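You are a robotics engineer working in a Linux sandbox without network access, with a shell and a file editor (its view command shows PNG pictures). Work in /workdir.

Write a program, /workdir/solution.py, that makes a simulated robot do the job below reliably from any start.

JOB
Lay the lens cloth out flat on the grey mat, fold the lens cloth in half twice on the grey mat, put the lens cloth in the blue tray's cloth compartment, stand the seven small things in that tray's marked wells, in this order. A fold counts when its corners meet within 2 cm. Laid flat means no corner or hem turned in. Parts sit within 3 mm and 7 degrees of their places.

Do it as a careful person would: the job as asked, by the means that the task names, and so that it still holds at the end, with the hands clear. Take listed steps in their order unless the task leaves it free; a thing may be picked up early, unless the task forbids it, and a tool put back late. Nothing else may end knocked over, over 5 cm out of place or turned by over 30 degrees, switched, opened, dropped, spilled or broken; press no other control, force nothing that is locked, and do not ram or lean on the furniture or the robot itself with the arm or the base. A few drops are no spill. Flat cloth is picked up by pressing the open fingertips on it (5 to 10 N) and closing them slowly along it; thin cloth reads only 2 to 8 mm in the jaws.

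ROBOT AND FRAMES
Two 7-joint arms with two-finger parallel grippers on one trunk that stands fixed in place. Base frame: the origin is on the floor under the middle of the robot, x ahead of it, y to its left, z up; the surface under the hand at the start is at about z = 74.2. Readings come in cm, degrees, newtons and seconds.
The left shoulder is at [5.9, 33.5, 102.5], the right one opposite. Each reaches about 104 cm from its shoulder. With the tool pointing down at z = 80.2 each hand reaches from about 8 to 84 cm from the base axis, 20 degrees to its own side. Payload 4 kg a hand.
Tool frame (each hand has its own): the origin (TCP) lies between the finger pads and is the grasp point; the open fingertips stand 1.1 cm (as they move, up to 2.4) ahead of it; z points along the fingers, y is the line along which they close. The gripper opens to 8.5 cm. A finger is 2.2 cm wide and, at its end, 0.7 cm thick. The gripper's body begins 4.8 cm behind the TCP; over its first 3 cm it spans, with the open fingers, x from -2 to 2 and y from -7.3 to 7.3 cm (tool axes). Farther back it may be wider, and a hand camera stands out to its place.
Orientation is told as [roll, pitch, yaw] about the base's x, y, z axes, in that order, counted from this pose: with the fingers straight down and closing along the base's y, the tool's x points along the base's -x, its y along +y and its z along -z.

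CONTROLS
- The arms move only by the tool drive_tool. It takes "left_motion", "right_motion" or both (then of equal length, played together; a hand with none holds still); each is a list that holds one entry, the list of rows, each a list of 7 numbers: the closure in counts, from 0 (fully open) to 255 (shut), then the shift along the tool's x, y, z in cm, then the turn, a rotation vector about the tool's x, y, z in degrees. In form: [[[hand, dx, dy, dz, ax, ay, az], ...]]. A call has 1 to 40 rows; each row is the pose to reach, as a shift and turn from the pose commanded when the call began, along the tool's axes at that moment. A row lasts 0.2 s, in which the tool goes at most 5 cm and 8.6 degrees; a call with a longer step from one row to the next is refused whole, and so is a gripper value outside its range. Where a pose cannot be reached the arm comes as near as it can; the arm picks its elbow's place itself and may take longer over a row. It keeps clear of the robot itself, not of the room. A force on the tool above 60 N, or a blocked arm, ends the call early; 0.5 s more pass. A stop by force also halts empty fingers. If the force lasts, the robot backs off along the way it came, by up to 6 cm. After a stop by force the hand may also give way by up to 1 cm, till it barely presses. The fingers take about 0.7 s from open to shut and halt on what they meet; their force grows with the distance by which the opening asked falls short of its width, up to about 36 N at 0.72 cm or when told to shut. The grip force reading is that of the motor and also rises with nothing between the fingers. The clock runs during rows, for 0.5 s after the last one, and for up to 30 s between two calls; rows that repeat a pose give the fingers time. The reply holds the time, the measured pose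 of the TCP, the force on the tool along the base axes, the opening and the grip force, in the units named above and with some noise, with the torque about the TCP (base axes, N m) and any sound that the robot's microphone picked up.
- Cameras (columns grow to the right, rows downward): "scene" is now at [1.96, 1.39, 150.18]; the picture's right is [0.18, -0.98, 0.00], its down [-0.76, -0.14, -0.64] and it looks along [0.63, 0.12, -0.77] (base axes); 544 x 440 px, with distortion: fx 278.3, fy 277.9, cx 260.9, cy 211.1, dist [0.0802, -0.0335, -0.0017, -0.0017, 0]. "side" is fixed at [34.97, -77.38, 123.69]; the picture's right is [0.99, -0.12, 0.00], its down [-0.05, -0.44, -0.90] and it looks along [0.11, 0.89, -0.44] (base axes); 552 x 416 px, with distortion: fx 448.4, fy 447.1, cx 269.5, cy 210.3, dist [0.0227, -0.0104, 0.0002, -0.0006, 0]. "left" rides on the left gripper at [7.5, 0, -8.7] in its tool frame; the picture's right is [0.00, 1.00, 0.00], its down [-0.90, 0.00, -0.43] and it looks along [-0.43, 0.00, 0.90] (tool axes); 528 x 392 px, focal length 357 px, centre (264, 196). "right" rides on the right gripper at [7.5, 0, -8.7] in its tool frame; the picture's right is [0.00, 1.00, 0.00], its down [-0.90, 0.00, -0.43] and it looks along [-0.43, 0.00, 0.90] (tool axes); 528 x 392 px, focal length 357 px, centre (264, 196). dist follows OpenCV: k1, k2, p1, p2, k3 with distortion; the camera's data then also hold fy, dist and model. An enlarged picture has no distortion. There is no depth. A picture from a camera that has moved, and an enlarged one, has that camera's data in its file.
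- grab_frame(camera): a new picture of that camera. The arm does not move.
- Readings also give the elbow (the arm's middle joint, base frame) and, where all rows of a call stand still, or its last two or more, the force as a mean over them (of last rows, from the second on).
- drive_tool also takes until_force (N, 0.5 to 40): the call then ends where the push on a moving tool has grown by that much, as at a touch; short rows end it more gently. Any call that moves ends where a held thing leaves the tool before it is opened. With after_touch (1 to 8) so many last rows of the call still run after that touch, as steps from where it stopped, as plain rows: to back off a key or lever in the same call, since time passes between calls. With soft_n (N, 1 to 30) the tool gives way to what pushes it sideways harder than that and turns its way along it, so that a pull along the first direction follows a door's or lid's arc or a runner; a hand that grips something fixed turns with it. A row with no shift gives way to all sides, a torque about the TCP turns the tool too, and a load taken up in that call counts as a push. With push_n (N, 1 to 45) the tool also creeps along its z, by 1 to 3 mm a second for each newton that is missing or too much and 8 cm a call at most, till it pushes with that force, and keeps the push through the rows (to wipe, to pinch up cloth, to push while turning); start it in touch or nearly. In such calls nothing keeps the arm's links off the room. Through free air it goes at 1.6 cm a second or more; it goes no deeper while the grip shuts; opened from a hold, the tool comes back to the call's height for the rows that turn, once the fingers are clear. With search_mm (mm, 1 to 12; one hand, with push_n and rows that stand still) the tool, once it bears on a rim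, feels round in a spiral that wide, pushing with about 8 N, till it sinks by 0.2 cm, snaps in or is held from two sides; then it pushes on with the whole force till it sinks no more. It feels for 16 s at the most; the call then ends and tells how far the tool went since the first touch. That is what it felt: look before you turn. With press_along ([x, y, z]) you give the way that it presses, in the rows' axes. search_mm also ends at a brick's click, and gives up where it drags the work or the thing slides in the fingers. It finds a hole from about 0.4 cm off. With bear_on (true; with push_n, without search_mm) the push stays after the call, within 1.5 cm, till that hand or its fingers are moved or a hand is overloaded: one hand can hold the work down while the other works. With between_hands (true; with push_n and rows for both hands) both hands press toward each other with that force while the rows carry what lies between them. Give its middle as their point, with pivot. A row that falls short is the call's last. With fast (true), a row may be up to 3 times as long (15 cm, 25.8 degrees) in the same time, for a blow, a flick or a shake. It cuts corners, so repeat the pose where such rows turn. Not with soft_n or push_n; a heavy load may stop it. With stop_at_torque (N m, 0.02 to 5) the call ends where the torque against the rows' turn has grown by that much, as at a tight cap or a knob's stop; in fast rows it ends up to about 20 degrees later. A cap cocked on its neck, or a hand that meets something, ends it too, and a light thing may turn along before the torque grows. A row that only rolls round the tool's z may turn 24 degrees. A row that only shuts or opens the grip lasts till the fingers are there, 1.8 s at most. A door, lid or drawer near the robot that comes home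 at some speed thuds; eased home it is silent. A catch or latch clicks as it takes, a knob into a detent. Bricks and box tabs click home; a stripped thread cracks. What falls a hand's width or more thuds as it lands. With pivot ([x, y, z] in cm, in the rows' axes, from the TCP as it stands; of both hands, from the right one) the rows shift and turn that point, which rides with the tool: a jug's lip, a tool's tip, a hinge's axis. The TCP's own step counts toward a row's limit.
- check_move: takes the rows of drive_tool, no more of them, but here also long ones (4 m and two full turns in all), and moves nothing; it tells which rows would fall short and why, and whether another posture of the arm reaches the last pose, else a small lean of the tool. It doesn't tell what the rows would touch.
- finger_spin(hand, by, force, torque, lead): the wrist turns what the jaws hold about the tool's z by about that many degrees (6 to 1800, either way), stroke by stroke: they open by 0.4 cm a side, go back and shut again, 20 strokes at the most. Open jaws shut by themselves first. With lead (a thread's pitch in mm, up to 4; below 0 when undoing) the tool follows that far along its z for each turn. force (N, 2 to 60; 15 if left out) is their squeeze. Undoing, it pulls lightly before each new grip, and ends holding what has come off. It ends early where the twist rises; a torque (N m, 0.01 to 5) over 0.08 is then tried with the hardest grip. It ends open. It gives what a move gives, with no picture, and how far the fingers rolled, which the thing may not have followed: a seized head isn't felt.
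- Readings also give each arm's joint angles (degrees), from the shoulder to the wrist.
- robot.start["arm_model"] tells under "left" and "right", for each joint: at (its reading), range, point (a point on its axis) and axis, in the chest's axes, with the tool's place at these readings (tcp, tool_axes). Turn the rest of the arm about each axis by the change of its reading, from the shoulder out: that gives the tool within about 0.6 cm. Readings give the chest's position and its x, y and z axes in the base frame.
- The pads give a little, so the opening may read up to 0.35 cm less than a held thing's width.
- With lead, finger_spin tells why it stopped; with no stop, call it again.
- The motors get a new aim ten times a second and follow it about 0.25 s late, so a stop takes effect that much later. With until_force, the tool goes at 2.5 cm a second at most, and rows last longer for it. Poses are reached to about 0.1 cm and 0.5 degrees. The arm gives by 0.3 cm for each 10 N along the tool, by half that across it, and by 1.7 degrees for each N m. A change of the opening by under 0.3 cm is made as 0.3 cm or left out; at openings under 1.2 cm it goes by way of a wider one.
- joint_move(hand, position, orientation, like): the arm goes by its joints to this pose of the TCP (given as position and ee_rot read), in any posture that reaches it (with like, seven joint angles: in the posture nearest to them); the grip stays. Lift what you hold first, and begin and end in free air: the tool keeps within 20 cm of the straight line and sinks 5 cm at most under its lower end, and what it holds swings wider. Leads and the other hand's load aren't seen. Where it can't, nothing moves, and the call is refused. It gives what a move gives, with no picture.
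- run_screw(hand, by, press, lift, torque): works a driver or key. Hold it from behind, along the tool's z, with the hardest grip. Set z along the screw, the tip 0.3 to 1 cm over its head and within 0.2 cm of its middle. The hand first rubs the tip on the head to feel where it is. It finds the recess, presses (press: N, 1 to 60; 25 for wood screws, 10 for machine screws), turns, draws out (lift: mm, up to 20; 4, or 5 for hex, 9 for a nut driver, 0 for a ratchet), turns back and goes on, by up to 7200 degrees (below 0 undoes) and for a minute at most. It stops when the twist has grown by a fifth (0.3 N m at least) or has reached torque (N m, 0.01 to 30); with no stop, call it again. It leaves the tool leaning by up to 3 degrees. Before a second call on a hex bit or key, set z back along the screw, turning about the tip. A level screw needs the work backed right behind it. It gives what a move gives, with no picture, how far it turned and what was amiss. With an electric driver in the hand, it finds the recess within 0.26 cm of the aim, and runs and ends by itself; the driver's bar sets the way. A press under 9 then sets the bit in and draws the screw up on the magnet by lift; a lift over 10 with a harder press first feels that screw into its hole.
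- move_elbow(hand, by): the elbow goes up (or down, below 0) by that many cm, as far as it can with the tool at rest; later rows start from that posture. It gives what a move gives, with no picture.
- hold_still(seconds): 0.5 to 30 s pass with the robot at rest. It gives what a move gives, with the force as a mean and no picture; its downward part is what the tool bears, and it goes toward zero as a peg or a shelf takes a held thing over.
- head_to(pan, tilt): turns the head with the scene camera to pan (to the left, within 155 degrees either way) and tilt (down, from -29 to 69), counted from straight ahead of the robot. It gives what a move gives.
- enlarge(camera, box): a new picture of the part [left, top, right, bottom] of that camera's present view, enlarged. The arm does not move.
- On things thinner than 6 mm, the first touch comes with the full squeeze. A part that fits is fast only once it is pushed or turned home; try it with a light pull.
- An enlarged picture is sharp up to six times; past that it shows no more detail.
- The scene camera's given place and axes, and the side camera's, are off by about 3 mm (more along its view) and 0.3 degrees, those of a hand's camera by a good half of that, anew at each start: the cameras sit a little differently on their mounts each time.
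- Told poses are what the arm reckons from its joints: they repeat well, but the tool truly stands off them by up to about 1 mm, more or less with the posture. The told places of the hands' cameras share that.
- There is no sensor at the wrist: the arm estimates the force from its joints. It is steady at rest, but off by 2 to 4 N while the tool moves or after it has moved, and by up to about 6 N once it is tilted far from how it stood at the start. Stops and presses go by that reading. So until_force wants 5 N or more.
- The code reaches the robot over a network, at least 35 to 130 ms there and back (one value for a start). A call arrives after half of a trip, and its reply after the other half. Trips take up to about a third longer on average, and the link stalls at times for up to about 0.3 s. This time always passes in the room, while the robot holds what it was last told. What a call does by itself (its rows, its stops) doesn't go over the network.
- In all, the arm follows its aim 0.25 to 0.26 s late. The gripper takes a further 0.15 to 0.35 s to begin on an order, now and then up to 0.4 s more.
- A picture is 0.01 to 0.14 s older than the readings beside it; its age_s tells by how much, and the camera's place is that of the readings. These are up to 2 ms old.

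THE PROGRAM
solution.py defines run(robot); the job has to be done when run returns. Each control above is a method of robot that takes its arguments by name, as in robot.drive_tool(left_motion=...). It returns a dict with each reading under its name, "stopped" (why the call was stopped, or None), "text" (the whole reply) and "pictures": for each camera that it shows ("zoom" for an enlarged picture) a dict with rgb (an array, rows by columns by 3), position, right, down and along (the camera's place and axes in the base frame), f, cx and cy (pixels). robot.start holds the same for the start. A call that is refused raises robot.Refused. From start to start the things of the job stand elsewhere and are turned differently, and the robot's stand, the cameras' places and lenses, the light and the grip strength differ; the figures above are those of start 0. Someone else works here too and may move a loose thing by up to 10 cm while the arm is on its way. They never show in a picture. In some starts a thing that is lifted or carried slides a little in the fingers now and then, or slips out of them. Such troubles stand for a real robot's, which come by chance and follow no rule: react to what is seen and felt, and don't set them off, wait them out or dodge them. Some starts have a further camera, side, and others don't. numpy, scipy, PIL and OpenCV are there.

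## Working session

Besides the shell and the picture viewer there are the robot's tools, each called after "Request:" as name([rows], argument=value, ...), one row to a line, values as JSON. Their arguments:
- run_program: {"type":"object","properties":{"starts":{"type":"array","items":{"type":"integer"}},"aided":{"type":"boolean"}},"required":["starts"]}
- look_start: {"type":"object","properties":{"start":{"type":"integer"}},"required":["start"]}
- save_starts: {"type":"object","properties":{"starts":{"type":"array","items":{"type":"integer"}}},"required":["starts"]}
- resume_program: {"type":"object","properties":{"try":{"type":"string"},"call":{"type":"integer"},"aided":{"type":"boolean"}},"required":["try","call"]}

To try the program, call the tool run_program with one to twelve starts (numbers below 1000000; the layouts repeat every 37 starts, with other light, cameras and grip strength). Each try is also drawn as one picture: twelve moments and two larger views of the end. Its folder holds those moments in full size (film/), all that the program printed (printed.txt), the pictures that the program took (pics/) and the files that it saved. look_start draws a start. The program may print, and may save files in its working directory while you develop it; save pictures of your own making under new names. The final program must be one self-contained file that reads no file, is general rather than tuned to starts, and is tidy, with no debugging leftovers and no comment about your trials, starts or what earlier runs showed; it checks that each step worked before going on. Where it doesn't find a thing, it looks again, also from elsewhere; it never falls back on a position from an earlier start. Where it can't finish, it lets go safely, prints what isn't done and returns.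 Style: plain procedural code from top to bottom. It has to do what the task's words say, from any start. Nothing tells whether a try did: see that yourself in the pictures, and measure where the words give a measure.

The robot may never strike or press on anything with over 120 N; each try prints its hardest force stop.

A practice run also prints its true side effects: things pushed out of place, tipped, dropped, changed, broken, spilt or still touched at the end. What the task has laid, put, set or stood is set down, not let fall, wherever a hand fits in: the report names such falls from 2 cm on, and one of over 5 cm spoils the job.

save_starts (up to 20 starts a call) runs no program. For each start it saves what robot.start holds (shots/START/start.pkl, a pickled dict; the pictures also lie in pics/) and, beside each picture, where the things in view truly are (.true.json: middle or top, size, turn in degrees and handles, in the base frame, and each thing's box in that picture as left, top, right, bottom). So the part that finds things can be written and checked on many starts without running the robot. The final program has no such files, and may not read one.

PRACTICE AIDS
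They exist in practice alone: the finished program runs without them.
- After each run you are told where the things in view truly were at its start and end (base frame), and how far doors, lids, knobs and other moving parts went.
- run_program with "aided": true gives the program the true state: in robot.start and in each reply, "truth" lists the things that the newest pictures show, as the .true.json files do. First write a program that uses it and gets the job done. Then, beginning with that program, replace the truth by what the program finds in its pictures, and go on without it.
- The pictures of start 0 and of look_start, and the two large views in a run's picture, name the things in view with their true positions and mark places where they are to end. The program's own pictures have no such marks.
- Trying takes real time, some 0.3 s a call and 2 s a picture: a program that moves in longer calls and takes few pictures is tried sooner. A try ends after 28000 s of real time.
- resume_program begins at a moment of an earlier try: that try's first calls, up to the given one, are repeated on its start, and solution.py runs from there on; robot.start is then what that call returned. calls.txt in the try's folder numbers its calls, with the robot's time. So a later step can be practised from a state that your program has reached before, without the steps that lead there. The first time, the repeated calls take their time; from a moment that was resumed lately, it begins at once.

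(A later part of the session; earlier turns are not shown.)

```bash
cd /workdir; cat dev/fold.py; cat dev/s4.py dev/dbg.py dev/dcloth.py dev/tobs.py dev/mk.sh
```

```text
# ---------------------------------------------------------------- the cloth: folding it

def fold_once(cloth):
    """Lifts the cloth by the middles of its side hems and lays it down doubled, with the fold nearest."""
    frame = frame_round(cloth)
    across = unit(side_middle(frame, (0, 1)) - side_middle(frame, (0, -1)))
    spots = {h: side_middle(frame, (0, SIDE[h])) - 2 * SIDE[h] * across for h in HANDS}
    plans = {h: plan_pinch(h, spots[h], heading(across) + 90, spots[OTHER[h]]) for h in HANDS}
    if len(pinch(plans)) < 2:
        let_go(HANDS)
        return False
    move({h: [dict(p=vec(spots[h], 91), step=2)] for h in HANDS})
    spine = np.clip(36 - norm(S["mat"]), -16, -7)
    ends = {h: on_bench(spine + 2.5, SIDE[h] * norm(spots[h] - spots[OTHER[h]]) / 2) for h in HANDS}
    lay(ends, -toward(S["yaw"]), ((19.5, 91), (17, 87.7), (11, 82.7), (6, 78.7), (0, 77.3)))
    return True


def outline_beyond(cloth, spot, out):
    """The outline's outermost point on the line through spot along out."""
    near = cloth["outline"][abs((cloth["outline"] - spot) @ left_of(out)) < 1.2]
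    return spot + ((near - spot) @ out).max() * out


def see_layers(hand, spot, out, z):
    """Looks down on an open side at spot; gives the place of its outermost edge and how far the top layer is short."""
    go(hand, dict(p=vec(pos(hand)[:2], max(pos(hand)[2], 87))))
    pic = hand_view(hand, vec(spot, z), 22, S["yaw"] - 180)
    depth, along = np.arange(-2.5, 7, 0.05), np.arange(-1.5, 1.51, 0.1)
    light, steps = np.log(pic["tone"][..., 0] + 0.01), []
    for slope in np.arange(-0.4, 0.41, 0.05):
        xy = spot - (depth + slope * along[:, None])[..., None] * out + along[:, None, None] * left_of(out)
        lines = np.dstack([xy, np.full(xy.shape[:2], z)])
        profile = sample(pic, light, lines).mean(0)
        steps.append(np.roll(profile, -2) - np.roll(profile, 2) - (np.roll(profile, -6) - np.roll(profile, 6)) / 4)
        if abs(slope) < 0.01:
            edge = depth[np.argmax(np.median(sample(pic, pinkness(pic), lines), axis=0) > 0.5)]
    found = depth[(np.max(steps, axis=0) > 0.04) & (depth > edge + 0.3) & (depth < 6.5)]
    return spot - edge * out, found.max() - 0.05 - edge if len(found) else 0.0


def stroke(hand, xy, shift, yaw, opening=0.0, depth=0.1):
    """Sets the fingertips down at xy, that much deeper than their first touch, and draws them along by shift."""
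    go(hand, dict(p=vec(pos(hand)[:2], max(pos(hand)[2], 87))),
       dict(p=vec(xy, 87), yaw=wrist_yaw(hand, vec(xy, 80), yaw), lean=(0, 0), opening=opening), dict(p=vec(xy, 78)))
    go(hand, dict(p=pos(hand) - 3 * UP, step=0.5), until_force=5)
    go(hand, dict(p=pos(hand) - depth * UP), dict(p=pos(hand) + vec(shift, -depth), step=0.5), rest=1)
    go(hand, dict(p=pos(hand) + 8 * UP))


def press_and_shut(hand, opening):
    play({hand: [(pos(hand), axes(hand), g) for g in (opening,) * 4 + (0,)]}, push_n=8)


def fold_again(cloth):
    """Lifts the doubled cloth by the middles of its fold and its lower hem and lays it down in four."""
    frame = frame_round(cloth)
    hem = side_middle(frame, (1, 0))
    out = unit(hem - side_middle(frame, (-1, 0)))
    far = "right" if S["mat"][1] < 0 else "left"
    near = OTHER[far]
    for look in range(3):
        hem, bared = see_layers(far, hem, out, MAT_TOP + 0.2)
        if bared > (1.0 if look else 1.3) or look == 2:
            break
        stroke(far, hem - 5 * out, (bared - 1.5) * out, heading(-out), opening=6)
    spots = {far: hem + 0.25 * out, near: hem - 13.1 * out}
    plan = plan_pinch(far, spots[far], heading(out) - 90, spots[far] - out)
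    hover({far: dict(plan, yaw=wrist_yaw(far, spots[far], heading(-out)))}, 6)
    go(far, dict(p=vec(spots[far], press_height(6, plan["lean"]) + 0.15), step=1), rest=1)
    press_and_shut(far, 6)
    go(far, dict(p=vec(spots[far] + out, 80.5), lean=-12 * out, step=1.5))
    go(near, dict(p=vec(spots[near] - 6 * out, 96), yaw=wrist_yaw(near, spots[near], heading(out)), lean=14 * out, opening=5),
       dict(p=vec(spots[near], 79)), dict(p=vec(spots[near], press_height(5, 14 * out) + 0.2), step=1))
    press_and_shut(near, 5)
    spots[far], higher = spots[far] + 0.5 * out, {near: 0, far: 1}
    move({h: [dict(p=vec(spots[h], 81 + higher[h]), step=1.5)] for h in HANDS}, rest=1)
    held = len(holding(HANDS)) == 2
    way = -left_of(out)
    path = ((0, 91.5), (-15, 91.5), (-12, 89.8), (-4, 86), (2, 82), (6, 78.7), (10, 77.4)) if held else ((0, 77.4),)
    move({h: [dict(p=vec(spots[h] + s * way, z + higher[h] * (z > 78)), step=2) for s, z in path] for h in HANDS})
    move({h: [dict(opening=4)] for h in HANDS}, rest=3)
    move({h: [dict(p=pos(h) + vec((4 if h == far else -4) * out, 10))] for h in HANDS})
    return held


def is_doubled(cloth):
    deep, wide = frame_size(cloth)
    return 14 < deep < 16.6 and 28.5 < wide < 31.5 and cloth["share"] > 0.45


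def is_quartered(cloth):
    return 13.5 < min(frame_size(cloth)) and max(frame_size(cloth)) < 17.3 and cloth["share"] > 0.22


def scoop(hand, edge, inward):
    """Pins the folded cloth with one finger while the other sweeps its last fold up against it: all layers are held."""
    opening = 6.8
    xy = edge + (opening / 2 - 0.7) * inward
    yaw = min((wrist_yaw(hand, xy, heading(inward) + turn) for turn in (90, -90)), key=lambda y: abs(swing(hand, xy, y)))
    hover({hand: dict(xy=xy, yaw=yaw, lean=4 * inward)}, opening)
    go(hand, dict(p=vec(xy, MAT_TOP + 0.4 + tip_ahead(opening)), step=1))
    gaps = vec([opening] * 3, np.linspace(opening, 1.5, 11), [1.5] * 3)
    play({hand: [(pos(hand) + vec((opening - g) / 2 * inward, 0), axes(hand), g * (k < 14)) for k, g in enumerate(gaps)]},
         push_n=8)


def carry_to_tray(cloth):
    """Takes the folded cloth by its last fold and draws it over the tray's wall into the compartment."""
    hand, frame = "right", frame_round(cloth)
    out = unit(side_middle(frame, (0, -1)) - side_middle(frame, (0, 1)))
    scoop(hand, outline_beyond(cloth, side_middle(frame, (0, -1)) + 1.5 * left_of(out), out), -out)
    way = toward(S["tray_yaw"] - 90)
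    goal = in_tray(*COMPARTMENT) + 1.3 * left_of(way)
    yaw = attitude(hand)[0] - wrap(attitude(hand)[0] - S["tray_yaw"], 180)
    go(hand, dict(p=vec(pos(hand)[:2] + way, 82), lean=-20 * way, step=1.5), rest=1)
    if not holding([hand]):
        return False
    path = CARRY
    go(hand, *[dict(p=vec(goal + s * way, z), yaw=yaw, lean=-lean * way, step=1.5) for s, z, lean in path])
    go(hand, dict(opening=2.5), rest=3)
    go(hand, dict(p=pos(hand) - 4 * axes(hand)[:, 2], step=1.5), dict(p=pos(hand) + 10 * UP))
    return True


def even_out(cloth, floor):
    """Draws the top layer out until its corner lies on the others."""
    hand, frame = "right", frame_round(cloth)
    out = unit(frame[1, 1] - frame[1, -1])
    spot = outline_beyond(cloth, frame[1, 1] + 3 * left_of(out), out)
    for look in range(3):
        spot, short = see_layers(hand, spot, out, floor + 1.2)
        if short < 1.7 or look == 2:
            return short
        stroke(hand, spot - (short + 2.5) * out, (short - 0.6) * out, heading(out), depth=0)
CAP=3300
COMPARTMENT=(-5.2,0)
def in_tray(x,y): return S["tray"]+x*toward(S["tray_yaw"])+y*toward(S["tray_yaw"]+90)
def tcs(tag):
    photo("scene"); c=np.array(truth("lens cloth")[0]["own_corners"]); l=from_bench(c)
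    mark(tag,np.c_[l,c[:,2]].round(1).tolist(),"XY",round(max(norm(a-b) for a in l for b in l),2))
def _layers(r,h,spot,out,z):
    S["n2"]=S.get("n2",0)+1; p=photo(h); dump("L%02d"%S["n2"],({k:v for k,v in p.items() if k!="tone"},S["white"][h],spot,out,z,r)); print("   layers",from_bench(r[0]),r[1])
wrapf("see_layers",_layers)
wrapf("press_and_shut",lambda r,h,o:st("   shut",h))
wrapf("scoop",lambda r,h,*a:(st("   scoop",h),tcs("scooped")))
wrapf("stroke",lambda r,h,xy,sh,*a,**k:tcs("stroke %s"%np.round(sh,1)))
wrapf("holding",lambda r,hs:print("   holding",[width(h) for h in hs]))
def run(robot):
    global CARRY
    begin(robot); find_bench(); mark("bench",S["mat"],S["yaw"],S["white"]["scene"],S["white"]["left"],S["white"]["right"],{k:v.round(2).tolist() for k,v in S["mount"].items()})
    S.update(tray=on_bench(-1.5,-32),tray_yaw=S["yaw"])
    v=int(abs(S["white"]["scene"].sum())*10)%2
    CARRY=[((-15,84.5,30),(-7,84.5,30),(0,81.3,30),(5,78.8,30)),((-17,90,10),(-6,89,10),(0,84,20),(5,78.8,30))][v]; print("variant",v)
    try:
        trailing=-toward(S["yaw"])
        for _ in range(3):
            cloth=lay_flat(trailing); trailing=toward(S["yaw"])
            if not cloth: return
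            mark("FLAT")
            if not fold_once(cloth): continue
            cloth=see_cloth(); tcs("FOLD1 %s"%is_doubled(cloth))
            if not is_doubled(cloth): continue
            if not fold_again(cloth): continue
            cloth=see_cloth(); tcs("FOLD2 %s"%is_quartered(cloth))
            if is_quartered(cloth): break
        else: return
        even_out(cloth,MAT_TOP); cloth=see_cloth()
        carry_to_tray(cloth); cloth=see_cloth(); tcs("TRAY")
        even_out(cloth,74.4); cloth=see_cloth(); tcs("EVEN")
        h="right"; fr=frame_round(cloth); out=unit(fr[1,1]-fr[1,-1]); spot=outline_beyond(cloth,fr[1,1]+2*left_of(out),out)
        spot,short=see_layers(h,spot,out,75.6)
        if from_bench(spot)[1]<-24.3:
            stroke(h,spot+1.0*out,-(0.3+short+0.8)*out,heading(out)+90,depth=-0.05); cloth=see_cloth(); tcs("TAMPED")
    except Late: mark("late"); park()


import pickle, time, builtins
LOG=open("log.txt","w")
def print(*a):
    builtins.print(*[np.round(x,2) if isinstance(x,(np.ndarray,float)) else x for x in a], file=LOG, flush=True)
def dump(name, obj):
    pickle.dump(obj, open(name + ".pkl", "wb"))
def truth(name):
    return [t for t in S.get("truth",{}).values() if t["name"] == name]
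def st(tag, h="left"):
    n=S["now"]; y,l=attitude(h)
    print(tag, h[0], n["t"], n[h+"_position"], round(y), l.round(), "F", n[h+"_ft_force"], "w", n[h+"_grip_width"], n[h+"_grasp_force"], (n["stopped"] or "")[:90])
class Spy:
    def __init__(s, r): s.r=r; s.start=r.start; s.Refused=r.Refused; s.n=0; S["t0"]=time.time()
    def __getattr__(s, name):
        def call(**k):
            s.n+=1
            r=getattr(s.r,name)(**k)
            ts=r.get("truth") or []
            if ts and name in ("grab_frame","enlarge"):
                old={k:t for k,t in S.get("truth",{}).items() if t["name"] not in {u["name"] for u in ts}}
                S["truth"]={**old,**{(t["name"],i):t for i,t in enumerate(ts)}}
            extra=[x[:200] for x in r["text"].split("\n") if x and not x.startswith(("t:","left","right","chest","head","stopped"))]
            extra=[x for x in extra if not x.startswith("stops so far")]
            if name not in ("grab_frame","enlarge") and (extra or r.get("stopped")) and "as much as was asked" not in (r.get("stopped") or ""): print("    #%d"%s.n, name, (r.get("stopped") or "")[:110], *extra)
            return r
        return call
_begin=begin
def begin(robot): _begin(Spy(robot))
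def mark(*a): print("#%d t=%.0f rt=%.0f"%(S["robot"].n,S["now"]["t"],time.time()-S["t0"]),*a)
def corners():
    return np.array(truth("lens cloth")[0]["own_corners"])[:,:2]
def wait(s):
    return note(S["robot"].hold_still(seconds=s))
class Late(Exception): pass
CAP=1100
def late():
    if time.time()-S["t0"]>CAP: raise Late()
def wrapf(name, after):
    f=globals()[name]
    def g(*a,**k):
        r=f(*a,**k); after(r,*a,**k); return r
    globals()[name]=g
def _seen(c):
    if c is None: mark("no cloth"); return
    t=truth("lens cloth"); S["k"]=S.get("k",0)+1; S["last"]=c
    mark("see",S["k"],"share",c["share"],"size",frame_size(c),"gaps",vec(list(corner_gaps(c).values())),*((t[0]["lies_open"],np.round(from_bench(corners()),1).tolist()) if t else ()))
    S["vc"]=on_bench(0,3 if from_bench(c["middle"])[1]>-20 else -25); g=level_grid(S["vc"],33,MAT_TOP,0.2); S["im"]=sample(c["pic"],c["pic"]["rgb"],g)
    if t:
        for q in corners(): cv2.circle(S["im"],px(q),3,(0,255,0),1)
    cv2.putText(S["im"],"%d #%d %.2f"%(S["k"],S["robot"].n,c["share"]),(3,14),0,0.5,(255,255,0),1); save()
    dump("c%02d"%S["k"],({k:v for k,v in c["pic"].items() if k!="tone"},S["white"]["scene"],S["mat"],S["yaw"],t)); late()
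def px(q): return tuple(int(v) for v in ((S["vc"]+33-q)/0.2)[::-1])
def save(): cv2.imwrite("v%02d.png"%S["k"],S["im"][...,::-1])
wrapf("see_cloth",_seen)
def _pinched(r,plans,*a,**k):
    for h,p in plans.items():
        d=toward(p["yaw"]+90)*2.7; cv2.line(S["im"],px(p["xy"]-d),px(p["xy"]+d),(0,255,255) if h=="left" else (255,255,0),2 if h in r else 1)
        print("   pinch",h,from_bench(p["xy"]),round(p["yaw"]),p["lean"],"cost",round(p.get("cost",0)),"w",width(h),"err",norm(pos(h)[:2]-p["xy"]))
    save()
wrapf("pinch",_pinched)
wrapf("lay_with_two",lambda r,p,*a:print("   two:",*a))
wrapf("drag",lambda r,c,s:print("   drag",from_bench(np.array(c)).round(1).tolist(),np.round(s,1).tolist()))
_lay=lay
def lay(hands,*a):
    print("   lay",[width(h) for h in hands],norm(pos("left")-pos("right"))); _lay(hands,*a)

def spread():
    c=np.array(truth("lens cloth")[0]["own_corners"]); return vec([norm(c[i]-c[j]) for i,j in ((0,1),(1,2),(2,3),(3,0),(0,2),(1,3))])
def hung():
    p=zoom("scene",S["scene"],[vec(pos(h)[:2]+d,z) for h in HANDS for z in (73,93) for d in (vec(0,8),vec(0,-8))])
    cv2.imwrite("h%02d.png"%S["k"],p["rgb"][...,::-1]); print("   hung",[width(h) for h in HANDS],truth("lens cloth")[0]["own_corners"])
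def obstacles():
    b=[]
    for t in S["truth"].values():
        if "foot_top_z" in t and t["size"][0]<5:
            r=t["size"][0]/2
            for z in np.arange(74+r,t["foot_top_z"][1]-r+0.6,1.0): b.append([*t["centre"][:2],z,r])
    b+=[[*on_bench(x,-22.4),76.6,0.8] for x in np.arange(-16.5,14,1.0)]
    return np.array(b)
cd /workdir; F=""; for f in "$@"; do F="$F dev/$f.py"; done; cat dev/base.py dev/cam.py dev/bench.py $F > solution.py; python3 dev/chk.py
```

```bash
cd /workdir; for s in 0 4 6 8 20; do echo "=== $s"; grep -E "FLAT|FOLD|layers|scoop|TRAY|EVEN|TAMP|variant|stroke|shut|late" runs/040_start$s/log.txt | cut -c1-200; done
```

```text
=== 0
variant 1
#353 t=839 rt=2290 FLAT
#368 t=868 rt=2402 FOLD1 True [[-1.1, 14.3, 74.5], [-1.1, 15.1, 74.4], [0.2, -13.3, 74.3], [-2.0, -15.0, 75.1]] XY 30.11
   layers [0.85 0.11] 1.7
   shut l 881.5 [52.49, 9.28, 76.75] -179 [-0. -1.] F [-3.9, -2.1, 8.2] w 0.16 35.9 
   shut r 897.8 [39.62, 9.22, 76.84] 2 [14.  0.] F [-1.6, -1.8, 7.0] w 0.49 3.7 
#387 t=917 rt=2632 FOLD2 True [[1.3, 2.1, 74.5], [1.5, 2.4, 74.5], [2.1, 2.1, 74.3], [-0.9, 3.1, 74.3]] XY 3.16
   layers [-0.3   2.79] 0.75
   scoop r 936.5 [47.79, 3.02, 76.83] -179 [-0.  4.] F [0.9, -4.8, 9.9] w 1.0 31.1 
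#399 t=936 rt=2696 scooped [[1.3, 2.4, 74.6], [1.4, 2.9, 74.6], [2.0, 2.4, 74.4], [-0.9, 3.1, 74.3]] XY 2.98
#407 t=952 rt=2802 TRAY [[-0.0, -27.7, 74.8], [-0.1, -26.4, 75.2], [0.4, -26.2, 74.7], [-2.2, -26.3, 74.5]] XY 2.61
   layers [ -2.39 -26.2 ] 1.65
#415 t=958 rt=2813 EVEN [[-0.0, -27.7, 74.8], [-0.1, -26.4, 75.2], [0.4, -26.2, 74.7], [-2.2, -26.3, 74.5]] XY 2.61
   layers [ -1.3 -26.2] 1.55
#424 t=969 rt=2846 stroke [ 0.1 -2.6] [[-0.1, -28.6, 74.7], [0.1, -27.4, 74.8], [0.6, -27.5, 74.5], [-2.2, -28.4, 74.5]] XY 2.94
#428 t=972 rt=2854 TAMPED [[-0.1, -28.6, 74.7], [0.1, -27.4, 74.8], [0.6, -27.5, 74.5], [-2.2, -28.4, 74.5]] XY 2.94
=== 4
variant 1
#149 t=342 rt=935 FLAT
#164 t=372 rt=1030 FOLD1 True [[3.9, -15.6, 74.3], [4.9, 14.1, 74.3], [5.1, 14.3, 74.3], [3.6, -15.4, 74.4]] XY 29.92
   layers [ 4.66 -0.66] 0.5
#173 t=382 rt=1050 stroke [-1.  0.] [[3.9, -15.6, 74.3], [4.9, 14.1, 74.3], [5.0, 13.9, 74.3], [3.5, -15.0, 74.4]] XY 29.71
   layers [ 4.61 -0.66] 1.7
   shut r 391.6 [51.59, -6.09, 76.72] -182 [0. 0.] F [0.1, -3.1, 7.7] w 0.12 34.5 
   shut l 404.8 [38.14, -5.53, 76.93] -362 [14. -0.] F [0.0, 3.3, 9.5] w 1.12 34.6 
#193 t=424 rt=1192 FOLD2 True [[4.9, 1.0, 74.3], [2.8, 4.4, 74.3], [2.7, 4.9, 74.3], [4.5, 0.6, 74.3]] XY 4.66
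   layers [1.31 4.79] 3.5
#202 t=436 rt=1222 stroke [-0.4  2.9] [[4.9, 1.1, 74.3], [2.7, 4.6, 74.4], [2.1, 5.3, 74.3], [4.5, 0.6, 74.3]] XY 5.28
   layers [1.26 5.18] 1.35
   scoop r 455.9 [45.89, -11.51, 76.77] -172 [-0.  4.] F [0.7, -2.3, 7.1] w 1.15 33.7 
#214 t=456 rt=1265 scooped [[4.9, 1.2, 74.3], [2.6, 4.7, 74.5], [2.3, 5.3, 74.3], [4.5, 0.3, 74.3]] XY 5.46
#222 t=470 rt=1324 TRAY [[1.6, -27.8, 74.5], [0.9, -24.9, 74.6], [1.2, -25.1, 74.5], [1.2, -27.5, 74.5]] XY 2.98
   layers [ -0.44 -24.58] 0.55
#230 t=478 rt=1334 EVEN [[1.6, -27.8, 74.5], [0.9, -24.9, 74.6], [1.2, -25.1, 74.5], [1.2, -27.5, 74.5]] XY 2.98
   layers [  0.61 -24.79] 2.85
#239 t=489 rt=1348 stroke [-0.8 -3.9] [[1.6, -27.8, 74.5], [0.9, -24.9, 74.6], [1.2, -25.1, 74.5], [1.2, -27.5, 74.5]] XY 2.98
#243 t=492 rt=1354 TAMPED [[1.6, -27.8, 74.5], [0.9, -24.9, 74.6], [1.2, -25.1, 74.5], [1.2, -27.5, 74.5]] XY 2.98
=== 6
variant 1
#152 t=349 rt=829 FLAT
#167 t=380 rt=915 FOLD1 True [[-2.0, -16.2, 74.3], [1.3, -14.0, 74.3], [-1.2, 15.5, 74.4], [-0.5, 13.6, 74.5]] XY 31.71
   layers [ 0.82 -0.16] 1.4
   shut r 396.5 [62.92, -15.1, 76.74] -179 [0. 1.] F [-1.1, 2.3, 8.0] w 0.24 8.2 
   shut l 407.0 [44.65, -12.74, 95.59] -345 [13.  0.] F [-1.7, -0.2, 1.3] w 0.0 18.3 
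#274 t=634 rt=1604 FLAT
#289 t=664 rt=1693 FOLD1 True [[-2.2, 14.1, 75.1], [-1.9, -14.5, 74.3], [-4.6, -17.0, 74.5], [-0.5, 11.8, 75.4]] XY 31.18
   layers [-1.62 -1.42] 0.5
#298 t=676 rt=1712 stroke [-1.   0.1] [[-2.3, 14.0, 75.6], [-2.1, -14.1, 74.3], [-4.6, -17.0, 74.5], [-0.5, 11.8, 75.4]] XY 31.08
   layers [-1.77 -1.41] 1.0
#307 t=684 rt=1728 stroke [-0.5  0. ] [[-2.3, 13.5, 75.7], [-2.2, -14.0, 74.3], [-4.6, -17.0, 74.5], [-0.5, 11.8, 75.3]] XY 30.58
   layers [-1.82 -1.41] 1.25
   shut r 697.2 [60.31, -17.06, 76.75] -185 [ 0. -1.] F [-0.9, -5.4, 8.2] w 0.41 2.2 
   shut l 714.1 [46.9, -15.96, 76.95] -364 [14. -1.] F [-0.2, -0.2, 8.0] w 0.27 8.4 
#326 t=728 rt=2067 FOLD2 True [[-4.3, 2.7, 75.2], [-0.0, -3.0, 74.3], [-3.3, 3.0, 74.4], [-1.1, -0.4, 75.2]] XY 7.14
   layers [-2.99  2.97] 3.45
#335 t=742 rt=2104 stroke [0.  2.8] [[-5.0, 4.8, 75.2], [-0.0, -3.0, 74.3], [-3.4, 3.2, 74.3], [-1.6, 2.2, 75.3]] XY 9.26
   layers [-2.99  2.92] 1.05
   scoop r 765.8 [55.17, -22.23, 76.79] -187 [1. 4.] F [0.3, -4.6, 7.5] w 1.0 21.8 
#347 t=766 rt=2172 scooped [[-4.2, 4.5, 74.6], [-0.0, -2.9, 74.3], [-3.2, 3.3, 74.3], [-1.3, 2.1, 75.3]] XY 8.51
#355 t=781 rt=2269 TRAY [[1.4, -26.2, 75.5], [2.8, -28.5, 74.5], [-1.5, -18.7, 75.0], [0.7, -22.1, 79.2]] XY 10.7
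   layers [  1.3  -26.91] 0.9
#363 t=790 rt=2284 EVEN [[1.4, -26.2, 75.5], [2.8, -28.5, 74.5], [-1.5, -18.7, 75.0], [0.7, -22.1, 79.2]] XY 10.7
   layers [  2.4 -29.4] 0.45
#373 t=802 rt=2301 stroke [-0.6 -1.4] [[1.4, -26.2, 75.5], [2.8, -28.5, 74.5], [-1.5, -18.7, 75.0], [0.7, -22.1, 79.2]] XY 10.7
#377 t=805 rt=2309 TAMPED [[1.4, -26.2, 75.5], [2.8, -28.5, 74.5], [-1.5, -18.7, 75.0], [0.7, -22.1, 79.2]] XY 10.7
=== 8
variant 1
#101 t=222 rt=590 FLAT
#116 t=250 rt=660 FOLD1 True [[-0.5, -15.8, 74.3], [-0.2, -13.8, 74.5], [-2.1, 15.1, 74.3], [1.2, 13.8, 74.3]] XY 30.94
   layers [ 0.7  -0.19] 1.85
   shut l 265.2 [52.59, 9.04, 76.73] -180 [ 0. -0.] F [-0.8, -1.7, 8.1] w 0.24 5.9 
   shut r 281.2 [39.33, 9.72, 76.88] 0 [14.  1.] F [-0.5, 0.5, 8.4] w 0.44 5.7 
#135 t=301 rt=817 FOLD2 True [[0.6, 2.9, 74.3], [0.7, 0.5, 74.6], [-2.3, 4.7, 74.3], [1.1, 2.9, 74.3]] XY 5.16
   layers [-1.45  3.21] 0.75
   scoop r 321.1 [47.53, 3.3, 76.76] -178 [0. 4.] F [-1.1, -4.5, 7.5] w 0.64 15.6 
#147 t=321 rt=861 scooped [[0.6, 2.8, 74.3], [0.8, 0.8, 75.1], [-1.9, 4.2, 74.3], [1.1, 2.9, 74.3]] XY 4.34
#155 t=335 rt=936 TRAY [[0.1, -26.2, 74.5], [-1.9, -28.9, 74.4], [-1.9, -25.2, 74.7], [0.2, -26.1, 74.5]] XY 3.7
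   layers [ -2.12 -25.12] 1.55
#163 t=342 rt=947 EVEN [[0.1, -26.2, 74.5], [-1.9, -28.9, 74.4], [-1.9, -25.2, 74.7], [0.2, -26.1, 74.5]] XY 3.7
   layers [ -1.06 -26.02] 0.45
#172 t=352 rt=970 stroke [ 0.1 -1.5] [[0.2, -26.5, 74.5], [-1.8, -29.5, 74.5], [-1.7, -26.0, 74.6], [0.5, -26.6, 74.5]] XY 3.7
#176 t=355 rt=976 TAMPED [[0.2, -26.5, 74.5], [-1.8, -29.5, 74.5], [-1.7, -26.0, 74.6], [0.5, -26.6, 74.5]] XY 3.7
=== 20
variant 0
#71 t=155 rt=342 FLAT
#86 t=186 rt=422 FOLD1 True [[-2.1, -15.3, 74.3], [-2.5, -15.9, 74.3], [1.1, 13.5, 74.3], [-1.6, 14.4, 74.5]] XY 30.31
   layers [ 0.2  -0.49] 0.6
#95 t=197 rt=447 stroke [-0.9 -0. ] [[-2.1, -15.3, 74.3], [-2.4, -15.6, 74.3], [0.6, 13.1, 74.3], [-1.7, 14.4, 74.6]] XY 30.01
   layers [-0.5  -0.49] 0.65
#104 t=204 rt=466 stroke [-0.8 -0. ] [[-2.1, -15.3, 74.3], [-2.4, -15.4, 74.3], [0.2, 12.7, 74.3], [-1.7, 14.4, 74.6]] XY 29.81
   layers [-1.25 -0.49] 0.7
   shut r 214.0 [55.84, -5.9, 76.78] -180 [0. 0.] F [1.1, -1.3, 8.9] w 0.12 42.4 
   shut l 227.9 [42.43, -5.81, 76.81] -360 [14.  0.] F [-0.5, 4.8, 8.3] w 0.19 43.3 
#124 t=244 rt=608 FOLD2 True [[-8.1, 6.1, 74.3], [-2.4, 3.7, 75.0], [1.7, -0.5, 74.3], [-7.9, 6.0, 74.3]] XY 11.82
   layers [-5.35  3.77] 3.3
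#133 t=256 rt=632 stroke [-1.1  2.5] [[-8.1, 6.1, 74.3], [-2.4, 3.7, 75.0], [0.3, 2.7, 74.3], [-7.9, 6.1, 74.3]] XY 9.06
   layers [-5.27  3.59] 0.95
   scoop r 284.6 [49.58, -11.92, 76.81] -180 [0. 4.] F [1.2, -1.9, 6.3] w 0.31 15.2 
#145 t=285 rt=689 scooped [[-7.7, 5.7, 74.3], [-2.4, 3.7, 74.9], [0.7, 2.1, 74.3], [-7.4, 5.6, 74.3]] XY 9.14
#153 t=298 rt=741 TRAY [[-4.9, -24.2, 74.5], [-1.3, -24.6, 75.2], [2.4, -27.9, 74.5], [-4.7, -24.4, 74.6]] XY 8.18
   layers [ -0.46 -27.35] 0.95
#161 t=306 rt=752 EVEN [[-4.9, -24.2, 74.5], [-1.3, -24.6, 75.2], [2.4, -27.9, 74.5], [-4.7, -24.4, 74.6]] XY 8.18
   layers [  0.57 -27.55] 0.7
#170 t=316 rt=776 stroke [-0.  -1.8] [[-4.9, -24.2, 74.5], [-1.3, -24.6, 75.2], [2.5, -28.6, 74.5], [-4.8, -24.4, 74.6]] XY 8.61
#174 t=320 rt=783 TAMPED [[-4.9, -24.2, 74.5], [-1.3, -24.6, 75.2], [2.5, -28.6, 74.5], [-4.8, -24.4, 74.6]] XY 8.61
```

```bash
cd /workdir; for s in 1 2 7 9 13 16 22; do echo "=== $s"; grep -E "FLAT|FOLD|layers|scoop|TRAY|EVEN|TAMP|stroke|shut|late" runs/040_start$s/log.txt | cut -c1-200; done; cat dev/vs.py
```

```text
=== 1
#119 t=276 rt=679 FLAT
#134 t=300 rt=748 FOLD1 True [[1.6, -13.4, 74.3], [-0.9, 15.6, 74.3], [-0.3, 14.6, 74.3], [-1.6, -15.2, 74.3]] XY 30.81
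   layers [0.85 0.41] 0.6
#143 t=310 rt=766 stroke [-0.9 -0. ] [[1.3, -13.0, 74.3], [-1.1, 15.4, 74.3], [-0.3, 14.6, 74.3], [-1.6, -15.2, 74.3]] XY 30.6
   layers [0.1  0.41] 0.6
#152 t=319 rt=783 stroke [-0.9 -0. ] [[1.0, -12.6, 74.3], [-1.5, 15.1, 74.3], [-0.3, 14.6, 74.3], [-1.6, -15.2, 74.3]] XY 30.3
   layers [-0.4   0.41] 0.5
   shut r 329.0 [51.43, -0.02, 76.79] -180 [0. 0.] F [-0.2, -1.4, 7.4] w 0.2 7.4 
   shut l 346.3 [38.16, -0.21, 76.82] -360 [14. -0.] F [-2.4, 1.6, 9.3] w 0.36 5.2 
#172 t=365 rt=921 FOLD2 False [[3.7, -0.8, 74.8], [-0.2, 0.6, 74.3], [-7.1, 6.3, 74.9], [-9.6, 3.6, 74.3]] XY 14.01
#380 t=825 rt=2322 FLAT
#395 t=855 rt=2433 FOLD1 True [[0.3, -14.3, 74.3], [-0.3, -13.6, 74.4], [-1.2, 15.8, 74.4], [-3.0, 14.2, 75.3]] XY 30.14
   layers [0.15 0.91] 0.5
#404 t=865 rt=2457 stroke [-1. -0.] [[0.3, -14.3, 74.3], [-0.4, -13.3, 74.4], [-1.0, 15.3, 74.3], [-3.2, 13.9, 75.0]] XY 29.63
   layers [0.   0.91] 1.45
   shut r 878.0 [51.84, 0.68, 76.77] -180 [0. 0.] F [0.9, -1.4, 8.1] w 0.24 9.3 
   shut l 895.2 [38.45, 0.28, 76.79] -360 [14. -1.] F [-3.3, 1.1, 7.4] w 0.2 9.0 
#424 t=914 rt=2665 FOLD2 False [[-10.7, 7.7, 74.5], [-0.6, 0.6, 75.0], [1.6, 2.5, 74.3], [-10.6, 8.7, 75.4]] XY 13.69
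#485 t=1066 rt=3404 late
=== 2
#110 t=251 rt=695 FLAT
#125 t=281 rt=763 FOLD1 True [[-0.9, -15.3, 74.3], [-0.0, -14.5, 74.3], [-0.3, 14.8, 75.7], [-0.4, 14.4, 74.3]] XY 30.01
   layers [0.2  0.08] 0.55
#134 t=292 rt=785 stroke [-0.9 -0. ] [[-0.9, -15.3, 74.3], [-0.4, -14.3, 74.3], [-0.6, 14.2, 75.8], [-0.4, 14.4, 74.3]] XY 29.61
   layers [-0.05  0.08] 0.95
#143 t=300 rt=804 stroke [-0.5 -0. ] [[-0.9, -15.3, 74.3], [-0.5, -14.1, 74.3], [-0.6, 14.0, 75.8], [-0.4, 14.4, 74.3]] XY 29.61
   layers [-0.05  0.08] 1.4
   shut l 310.9 [51.86, 4.51, 76.78] -180 [-0. -0.] F [0.2, -0.5, 7.3] w 0.16 33.0 
   shut r 325.9 [38.43, 4.41, 76.83] 0 [14. -1.] F [-1.0, -0.9, 4.3] w 0.26 38.4 
#163 t=345 rt=955 FOLD2 False [[-2.8, 3.8, 74.4], [-1.5, 1.9, 74.7], [0.7, 0.8, 76.0], [0.7, 1.0, 74.3]] XY 4.68
#282 t=614 rt=1783 FLAT
#297 t=644 rt=1995 FOLD1 True [[1.5, -13.7, 74.3], [-1.8, -15.1, 74.3], [-0.6, 14.4, 74.7], [-2.1, 14.8, 76.0]] XY 29.9
   layers [0.36 0.45] 0.6
#306 t=655 rt=2026 stroke [-0.9 -0. ] [[1.0, -13.3, 74.3], [-1.9, -15.1, 74.3], [-0.6, 14.4, 74.7], [-2.1, 14.5, 75.9]] XY 29.6
   layers [-0.34  0.42] 0.7
#315 t=663 rt=2059 stroke [-0.8 -0. ] [[0.6, -13.1, 74.3], [-1.9, -15.0, 74.3], [-0.7, 14.4, 75.0], [-2.2, 14.3, 75.8]] XY 29.43
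   layers [-0.69  0.4 ] 1.05
   shut l 676.1 [51.23, 4.83, 76.85] -177 [ 0. -0.] F [0.0, 1.3, 8.1] w 0.51 4.4 
   shut r 693.6 [38.0, 4.53, 76.92] 2 [14.  1.] F [1.5, 4.1, 8.7] w 0.38 6.5 
#335 t=714 rt=2321 FOLD2 False [[-4.7, 4.0, 74.7], [-20.1, 3.5, 74.1], [-11.2, 5.0, 76.3], [-1.7, 1.4, 75.5]] XY 18.52
#449 t=991 rt=3312 late
=== 7
#191 t=434 rt=1114 FLAT
#206 t=461 rt=1183 FOLD1 True [[-0.3, -14.8, 74.3], [-1.8, 14.3, 74.6], [-2.0, 15.4, 74.3], [-0.2, -14.3, 74.3]] XY 30.26
   layers [-0.3   0.03] 0.55
#215 t=470 rt=1201 stroke [-0.9 -0. ] [[-0.6, -14.4, 74.4], [-1.7, 14.0, 74.7], [-2.0, 15.4, 74.3], [-0.2, -14.3, 74.3]] XY 29.84
   layers [-0.65  0.03] 1.0
#224 t=478 rt=1216 stroke [-0.5 -0. ] [[-0.6, -14.2, 74.4], [-1.6, 13.8, 74.6], [-2.0, 15.4, 74.3], [-0.2, -14.3, 74.3]] XY 29.77
   layers [-0.7   0.03] 1.5
   shut r 488.1 [56.14, -10.46, 76.73] -180 [0. 0.] F [-0.1, -2.0, 7.1] w 0.0 15.8 
   shut l 499.7 [37.37, -8.9, 95.68] -352 [13. -0.] F [-0.7, 0.4, 2.7] w 0.0 15.3 
#308 t=647 rt=1588 FLAT
#323 t=675 rt=1669 FOLD1 True [[-0.5, -14.8, 75.4], [-0.9, 14.6, 74.3], [-3.6, 14.9, 75.3], [-1.7, -13.9, 75.2]] XY 29.88
   layers [-0.32 -0.22] 0.7
#332 t=685 rt=1688 stroke [-0.8  0. ] [[-0.6, -14.5, 75.2], [-1.2, 14.3, 74.3], [-3.8, 14.9, 74.9], [-1.8, -13.7, 75.0]] XY 29.6
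   layers [-0.97 -0.2 ] 0.55
#341 t=693 rt=1708 stroke [-0.9  0. ] [[-0.9, -14.3, 75.2], [-1.2, 14.3, 74.3], [-3.9, 14.9, 74.5], [-1.8, -13.7, 75.1]] XY 29.37
   layers [-1.57 -0.19] 0.55
   shut r 706.1 [55.24, -10.56, 76.79] -181 [1. 0.] F [1.4, -0.5, 7.3] w 0.39 4.8 
   shut l 717.1 [37.08, -7.53, 95.82] -347 [13. -0.] F [0.0, 0.6, 1.4] w 0.0 15.6 
#421 t=854 rt=2342 FLAT
#436 t=881 rt=2440 FOLD1 True [[-0.4, -14.3, 75.4], [-1.2, 14.7, 74.3], [-3.4, 15.3, 75.7], [-1.1, -13.6, 75.2]] XY 29.77
   layers [-0.2   0.34] 0.65
#445 t=892 rt=2466 stroke [-0.8 -0. ] [[-0.6, -14.1, 75.3], [-1.5, 14.4, 74.3], [-3.4, 15.3, 75.8], [-1.4, -13.4, 75.1]] XY 29.55
   layers [-0.6   0.32] 0.55
#454 t=900 rt=2488 stroke [-0.9 -0. ] [[-0.8, -13.9, 75.0], [-1.8, 14.2, 74.4], [-3.9, 15.2, 75.7], [-1.5, -13.2, 74.9]] XY 29.29
   layers [-1.15  0.3 ] 0.85
   shut r 912.6 [55.68, -9.94, 76.76] -178 [0. 0.] F [-1.4, 2.1, 7.5] w 0.27 3.3 
   shut l 922.5 [39.02, -4.56, 96.4] -326 [12.  0.] F [-0.9, -0.3, 1.3] w 0.0 15.5 
=== 9
#101 t=217 rt=594 FLAT
#116 t=245 rt=669 FOLD1 True [[-3.1, -16.1, 74.3], [-2.4, -14.6, 75.9], [-0.4, 14.8, 74.3], [-0.3, 13.4, 74.3]] XY 31.02
   layers [-0.15 -0.76] 0.55
#125 t=255 rt=687 stroke [-0.9  0. ] [[-3.1, -16.1, 74.3], [-2.5, -14.3, 75.9], [-0.7, 14.4, 74.3], [-0.4, 13.4, 74.5]] XY 30.59
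   layers [-1.05 -0.74] 0.65
#134 t=263 rt=703 stroke [-0.8  0. ] [[-3.1, -16.1, 74.3], [-3.1, -14.2, 76.1], [-1.1, 14.2, 74.5], [-0.5, 13.4, 74.9]] XY 30.37
   layers [-1.15 -0.74] 1.05
   shut r 273.2 [59.43, -16.06, 76.84] -181 [0. 0.] F [1.9, 0.8, 7.7] w 0.0 32.8 
   shut l 281.1 [42.05, -10.89, 97.06] -335 [12. -0.] F [-1.6, 1.0, -0.1] w 4.96 0.1 
#344 t=733 rt=2270 FLAT
#359 t=760 rt=2388 FOLD1 True [[0.7, -14.6, 74.3], [0.9, 14.0, 75.5], [-1.9, 15.1, 74.6], [-2.0, -14.7, 74.7]] XY 29.81
   layers [ 1.45 -0.24] 0.5
#368 t=770 rt=2411 stroke [-1.  0.] [[0.6, -14.2, 74.3], [0.6, 13.6, 75.6], [-1.9, 15.1, 74.6], [-2.0, -14.6, 74.8]] XY 29.7
   layers [ 0.45 -0.22] 0.65
#377 t=778 rt=2432 stroke [-0.8  0. ] [[0.4, -13.9, 74.3], [0.4, 13.3, 75.6], [-1.9, 15.1, 74.7], [-2.0, -14.6, 74.8]] XY 29.7
   layers [-0.2 -0.2] 0.75
   shut r 790.8 [60.36, -15.7, 76.77] -181 [-0.  0.] F [0.3, -0.9, 7.8] w 0.2 10.1 
   shut l 806.7 [46.96, -15.9, 76.98] -361 [14. -1.] F [-1.1, -1.6, 7.8] w 0.36 13.1 
#396 t=819 rt=2640 FOLD2 False [[1.2, 0.9, 74.3], [-0.4, 0.8, 76.0], [-9.9, 6.3, 74.8], [-16.5, 6.2, 74.3]] XY 18.48
#459 t=964 rt=3330 late
=== 13
#101 t=224 rt=597 FLAT
#116 t=253 rt=673 FOLD1 True [[-0.6, -13.8, 74.3], [-0.8, -13.4, 74.4], [-1.0, 15.2, 74.6], [-2.7, 15.4, 74.3]] XY 29.27
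   layers [-0.19  0.6 ] 0.5
#125 t=263 rt=689 stroke [-1. -0.] [[-0.6, -13.8, 74.4], [-1.1, -13.1, 74.4], [-1.1, 14.7, 74.6], [-2.7, 15.4, 74.3]] XY 29.27
   layers [-1.14  0.59] 0.75
#134 t=271 rt=704 stroke [-0.7 -0. ] [[-0.6, -13.8, 74.5], [-1.4, -12.9, 74.4], [-1.2, 14.4, 74.6], [-2.7, 15.4, 74.3]] XY 29.27
   layers [-1.14  0.59] 1.7
   shut r 281.1 [50.8, -24.89, 76.74] -180 [-0.  0.] F [-1.4, 0.1, 7.4] w 0.16 29.7 
   shut l 291.2 [32.59, -22.7, 95.09] -349 [13.  0.] F [-1.3, -0.4, -0.8] w 0.0 22.8 
#191 t=392 rt=1032 FLAT
#206 t=421 rt=1112 FOLD1 True [[-0.4, -14.5, 74.3], [-0.3, -14.4, 74.4], [-0.3, 15.1, 74.3], [-0.5, 14.8, 74.3]] XY 29.6
   layers [0.25 0.19] 0.55
#215 t=431 rt=1132 stroke [-0.9 -0. ] [[-0.4, -14.5, 74.4], [-0.4, -14.1, 74.5], [-0.3, 14.6, 74.3], [-0.5, 14.8, 74.3]] XY 29.3
   layers [0.1  0.19] 1.4
   shut r 443.7 [51.98, -25.17, 76.76] -180 [ 0. -0.] F [-0.5, 0.8, 7.4] w 0.23 6.2 
   shut l 456.9 [33.61, -23.1, 94.89] -350 [13. -0.] F [-1.1, -0.2, -2.1] w 0.0 16.8 
#299 t=617 rt=1596 FLAT
#314 t=647 rt=1679 FOLD1 True [[-1.6, -14.1, 76.2], [-0.6, -14.6, 75.9], [-0.3, 14.8, 74.4], [-1.9, 13.4, 74.8]] XY 29.4
   layers [-0.07 -0.08] 0.55
#323 t=658 rt=1700 stroke [-0.9 -0. ] [[-1.9, -13.7, 76.4], [-0.8, -14.1, 76.1], [-0.4, 14.4, 74.4], [-1.8, 13.3, 74.9]] XY 28.5
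   layers [-0.22 -0.08] 1.55
   shut r 668.6 [51.69, -25.5, 76.77] -179 [1. 0.] F [-0.7, -2.2, 7.9] w 0.13 29.7 
   shut l 681.6 [33.54, -22.87, 95.8] -345 [13.  0.] F [-0.5, 0.0, -1.4] w 4.99 0.1 
=== 16
#140 t=311 rt=794 FLAT
#155 t=340 rt=881 FOLD1 False [[7.9, -14.7, 74.5], [7.5, -14.2, 74.5], [7.5, 15.1, 75.2], [7.3, 15.1, 74.3]] XY 29.81
#224 t=486 rt=1226 FLAT
#235 t=502 rt=1244 FLAT
=== 22
#176 t=404 rt=979 FLAT
#191 t=434 rt=1077 FOLD1 True [[8.5, -15.2, 74.4], [8.3, 14.4, 74.3], [7.5, 15.4, 74.7], [7.0, -13.7, 75.9]] XY 30.62
   layers [ 9.1  -0.07] 0.9
#200 t=445 rt=1099 stroke [-0.6 -0. ] [[8.5, -15.2, 74.4], [8.3, 14.4, 74.3], [7.5, 15.1, 74.8], [6.7, -13.5, 75.9]] XY 30.32
   layers [ 9.1  -0.07] 1.25
   shut r 455.1 [51.0, -10.61, 76.72] -180 [0. 0.] F [0.8, -1.9, 9.3] w 0.88 33.9 
   shut l 469.5 [32.09, -9.23, 94.81] -352 [13.  0.] F [0.1, 0.6, 0.8] w 0.0 28.0 
import sys,glob,numpy as np,cv2
run=sys.argv[1]; w=int(sys.argv[2]) if len(sys.argv)>2 else 170; sl=sys.argv[3] if len(sys.argv)>3 else ':9'; pat=sys.argv[4] if len(sys.argv)>4 else 'v*.png'
rows=[]
for d in sorted(sum([glob.glob(f'/workdir/runs/{r}*' if '_' not in r else f'/workdir/runs/{r}') for r in run.split(',')],[])):
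    fs=eval('sorted(glob.glob(d+"/"+pat))['+sl+']')
    ims=[cv2.resize(cv2.imread(f),(w,w),interpolation=cv2.INTER_AREA) for f in fs]
    if ims: cv2.putText(ims[0],d.split('start')[1],(3,w-5),0,0.6,(255,255,0),2); rows.append(ims)
n=max(map(len,rows))
if len(rows)==1 and n>5:
    r=rows[0]; n=1600//w; rows=[r[i:i+n] for i in range(0,len(r),n)]
cv2.imwrite('/tmp/a.png',np.vstack([np.hstack(r+[np.zeros((w,w,3),np.uint8)]*(n-len(r))) for r in rows]))
```

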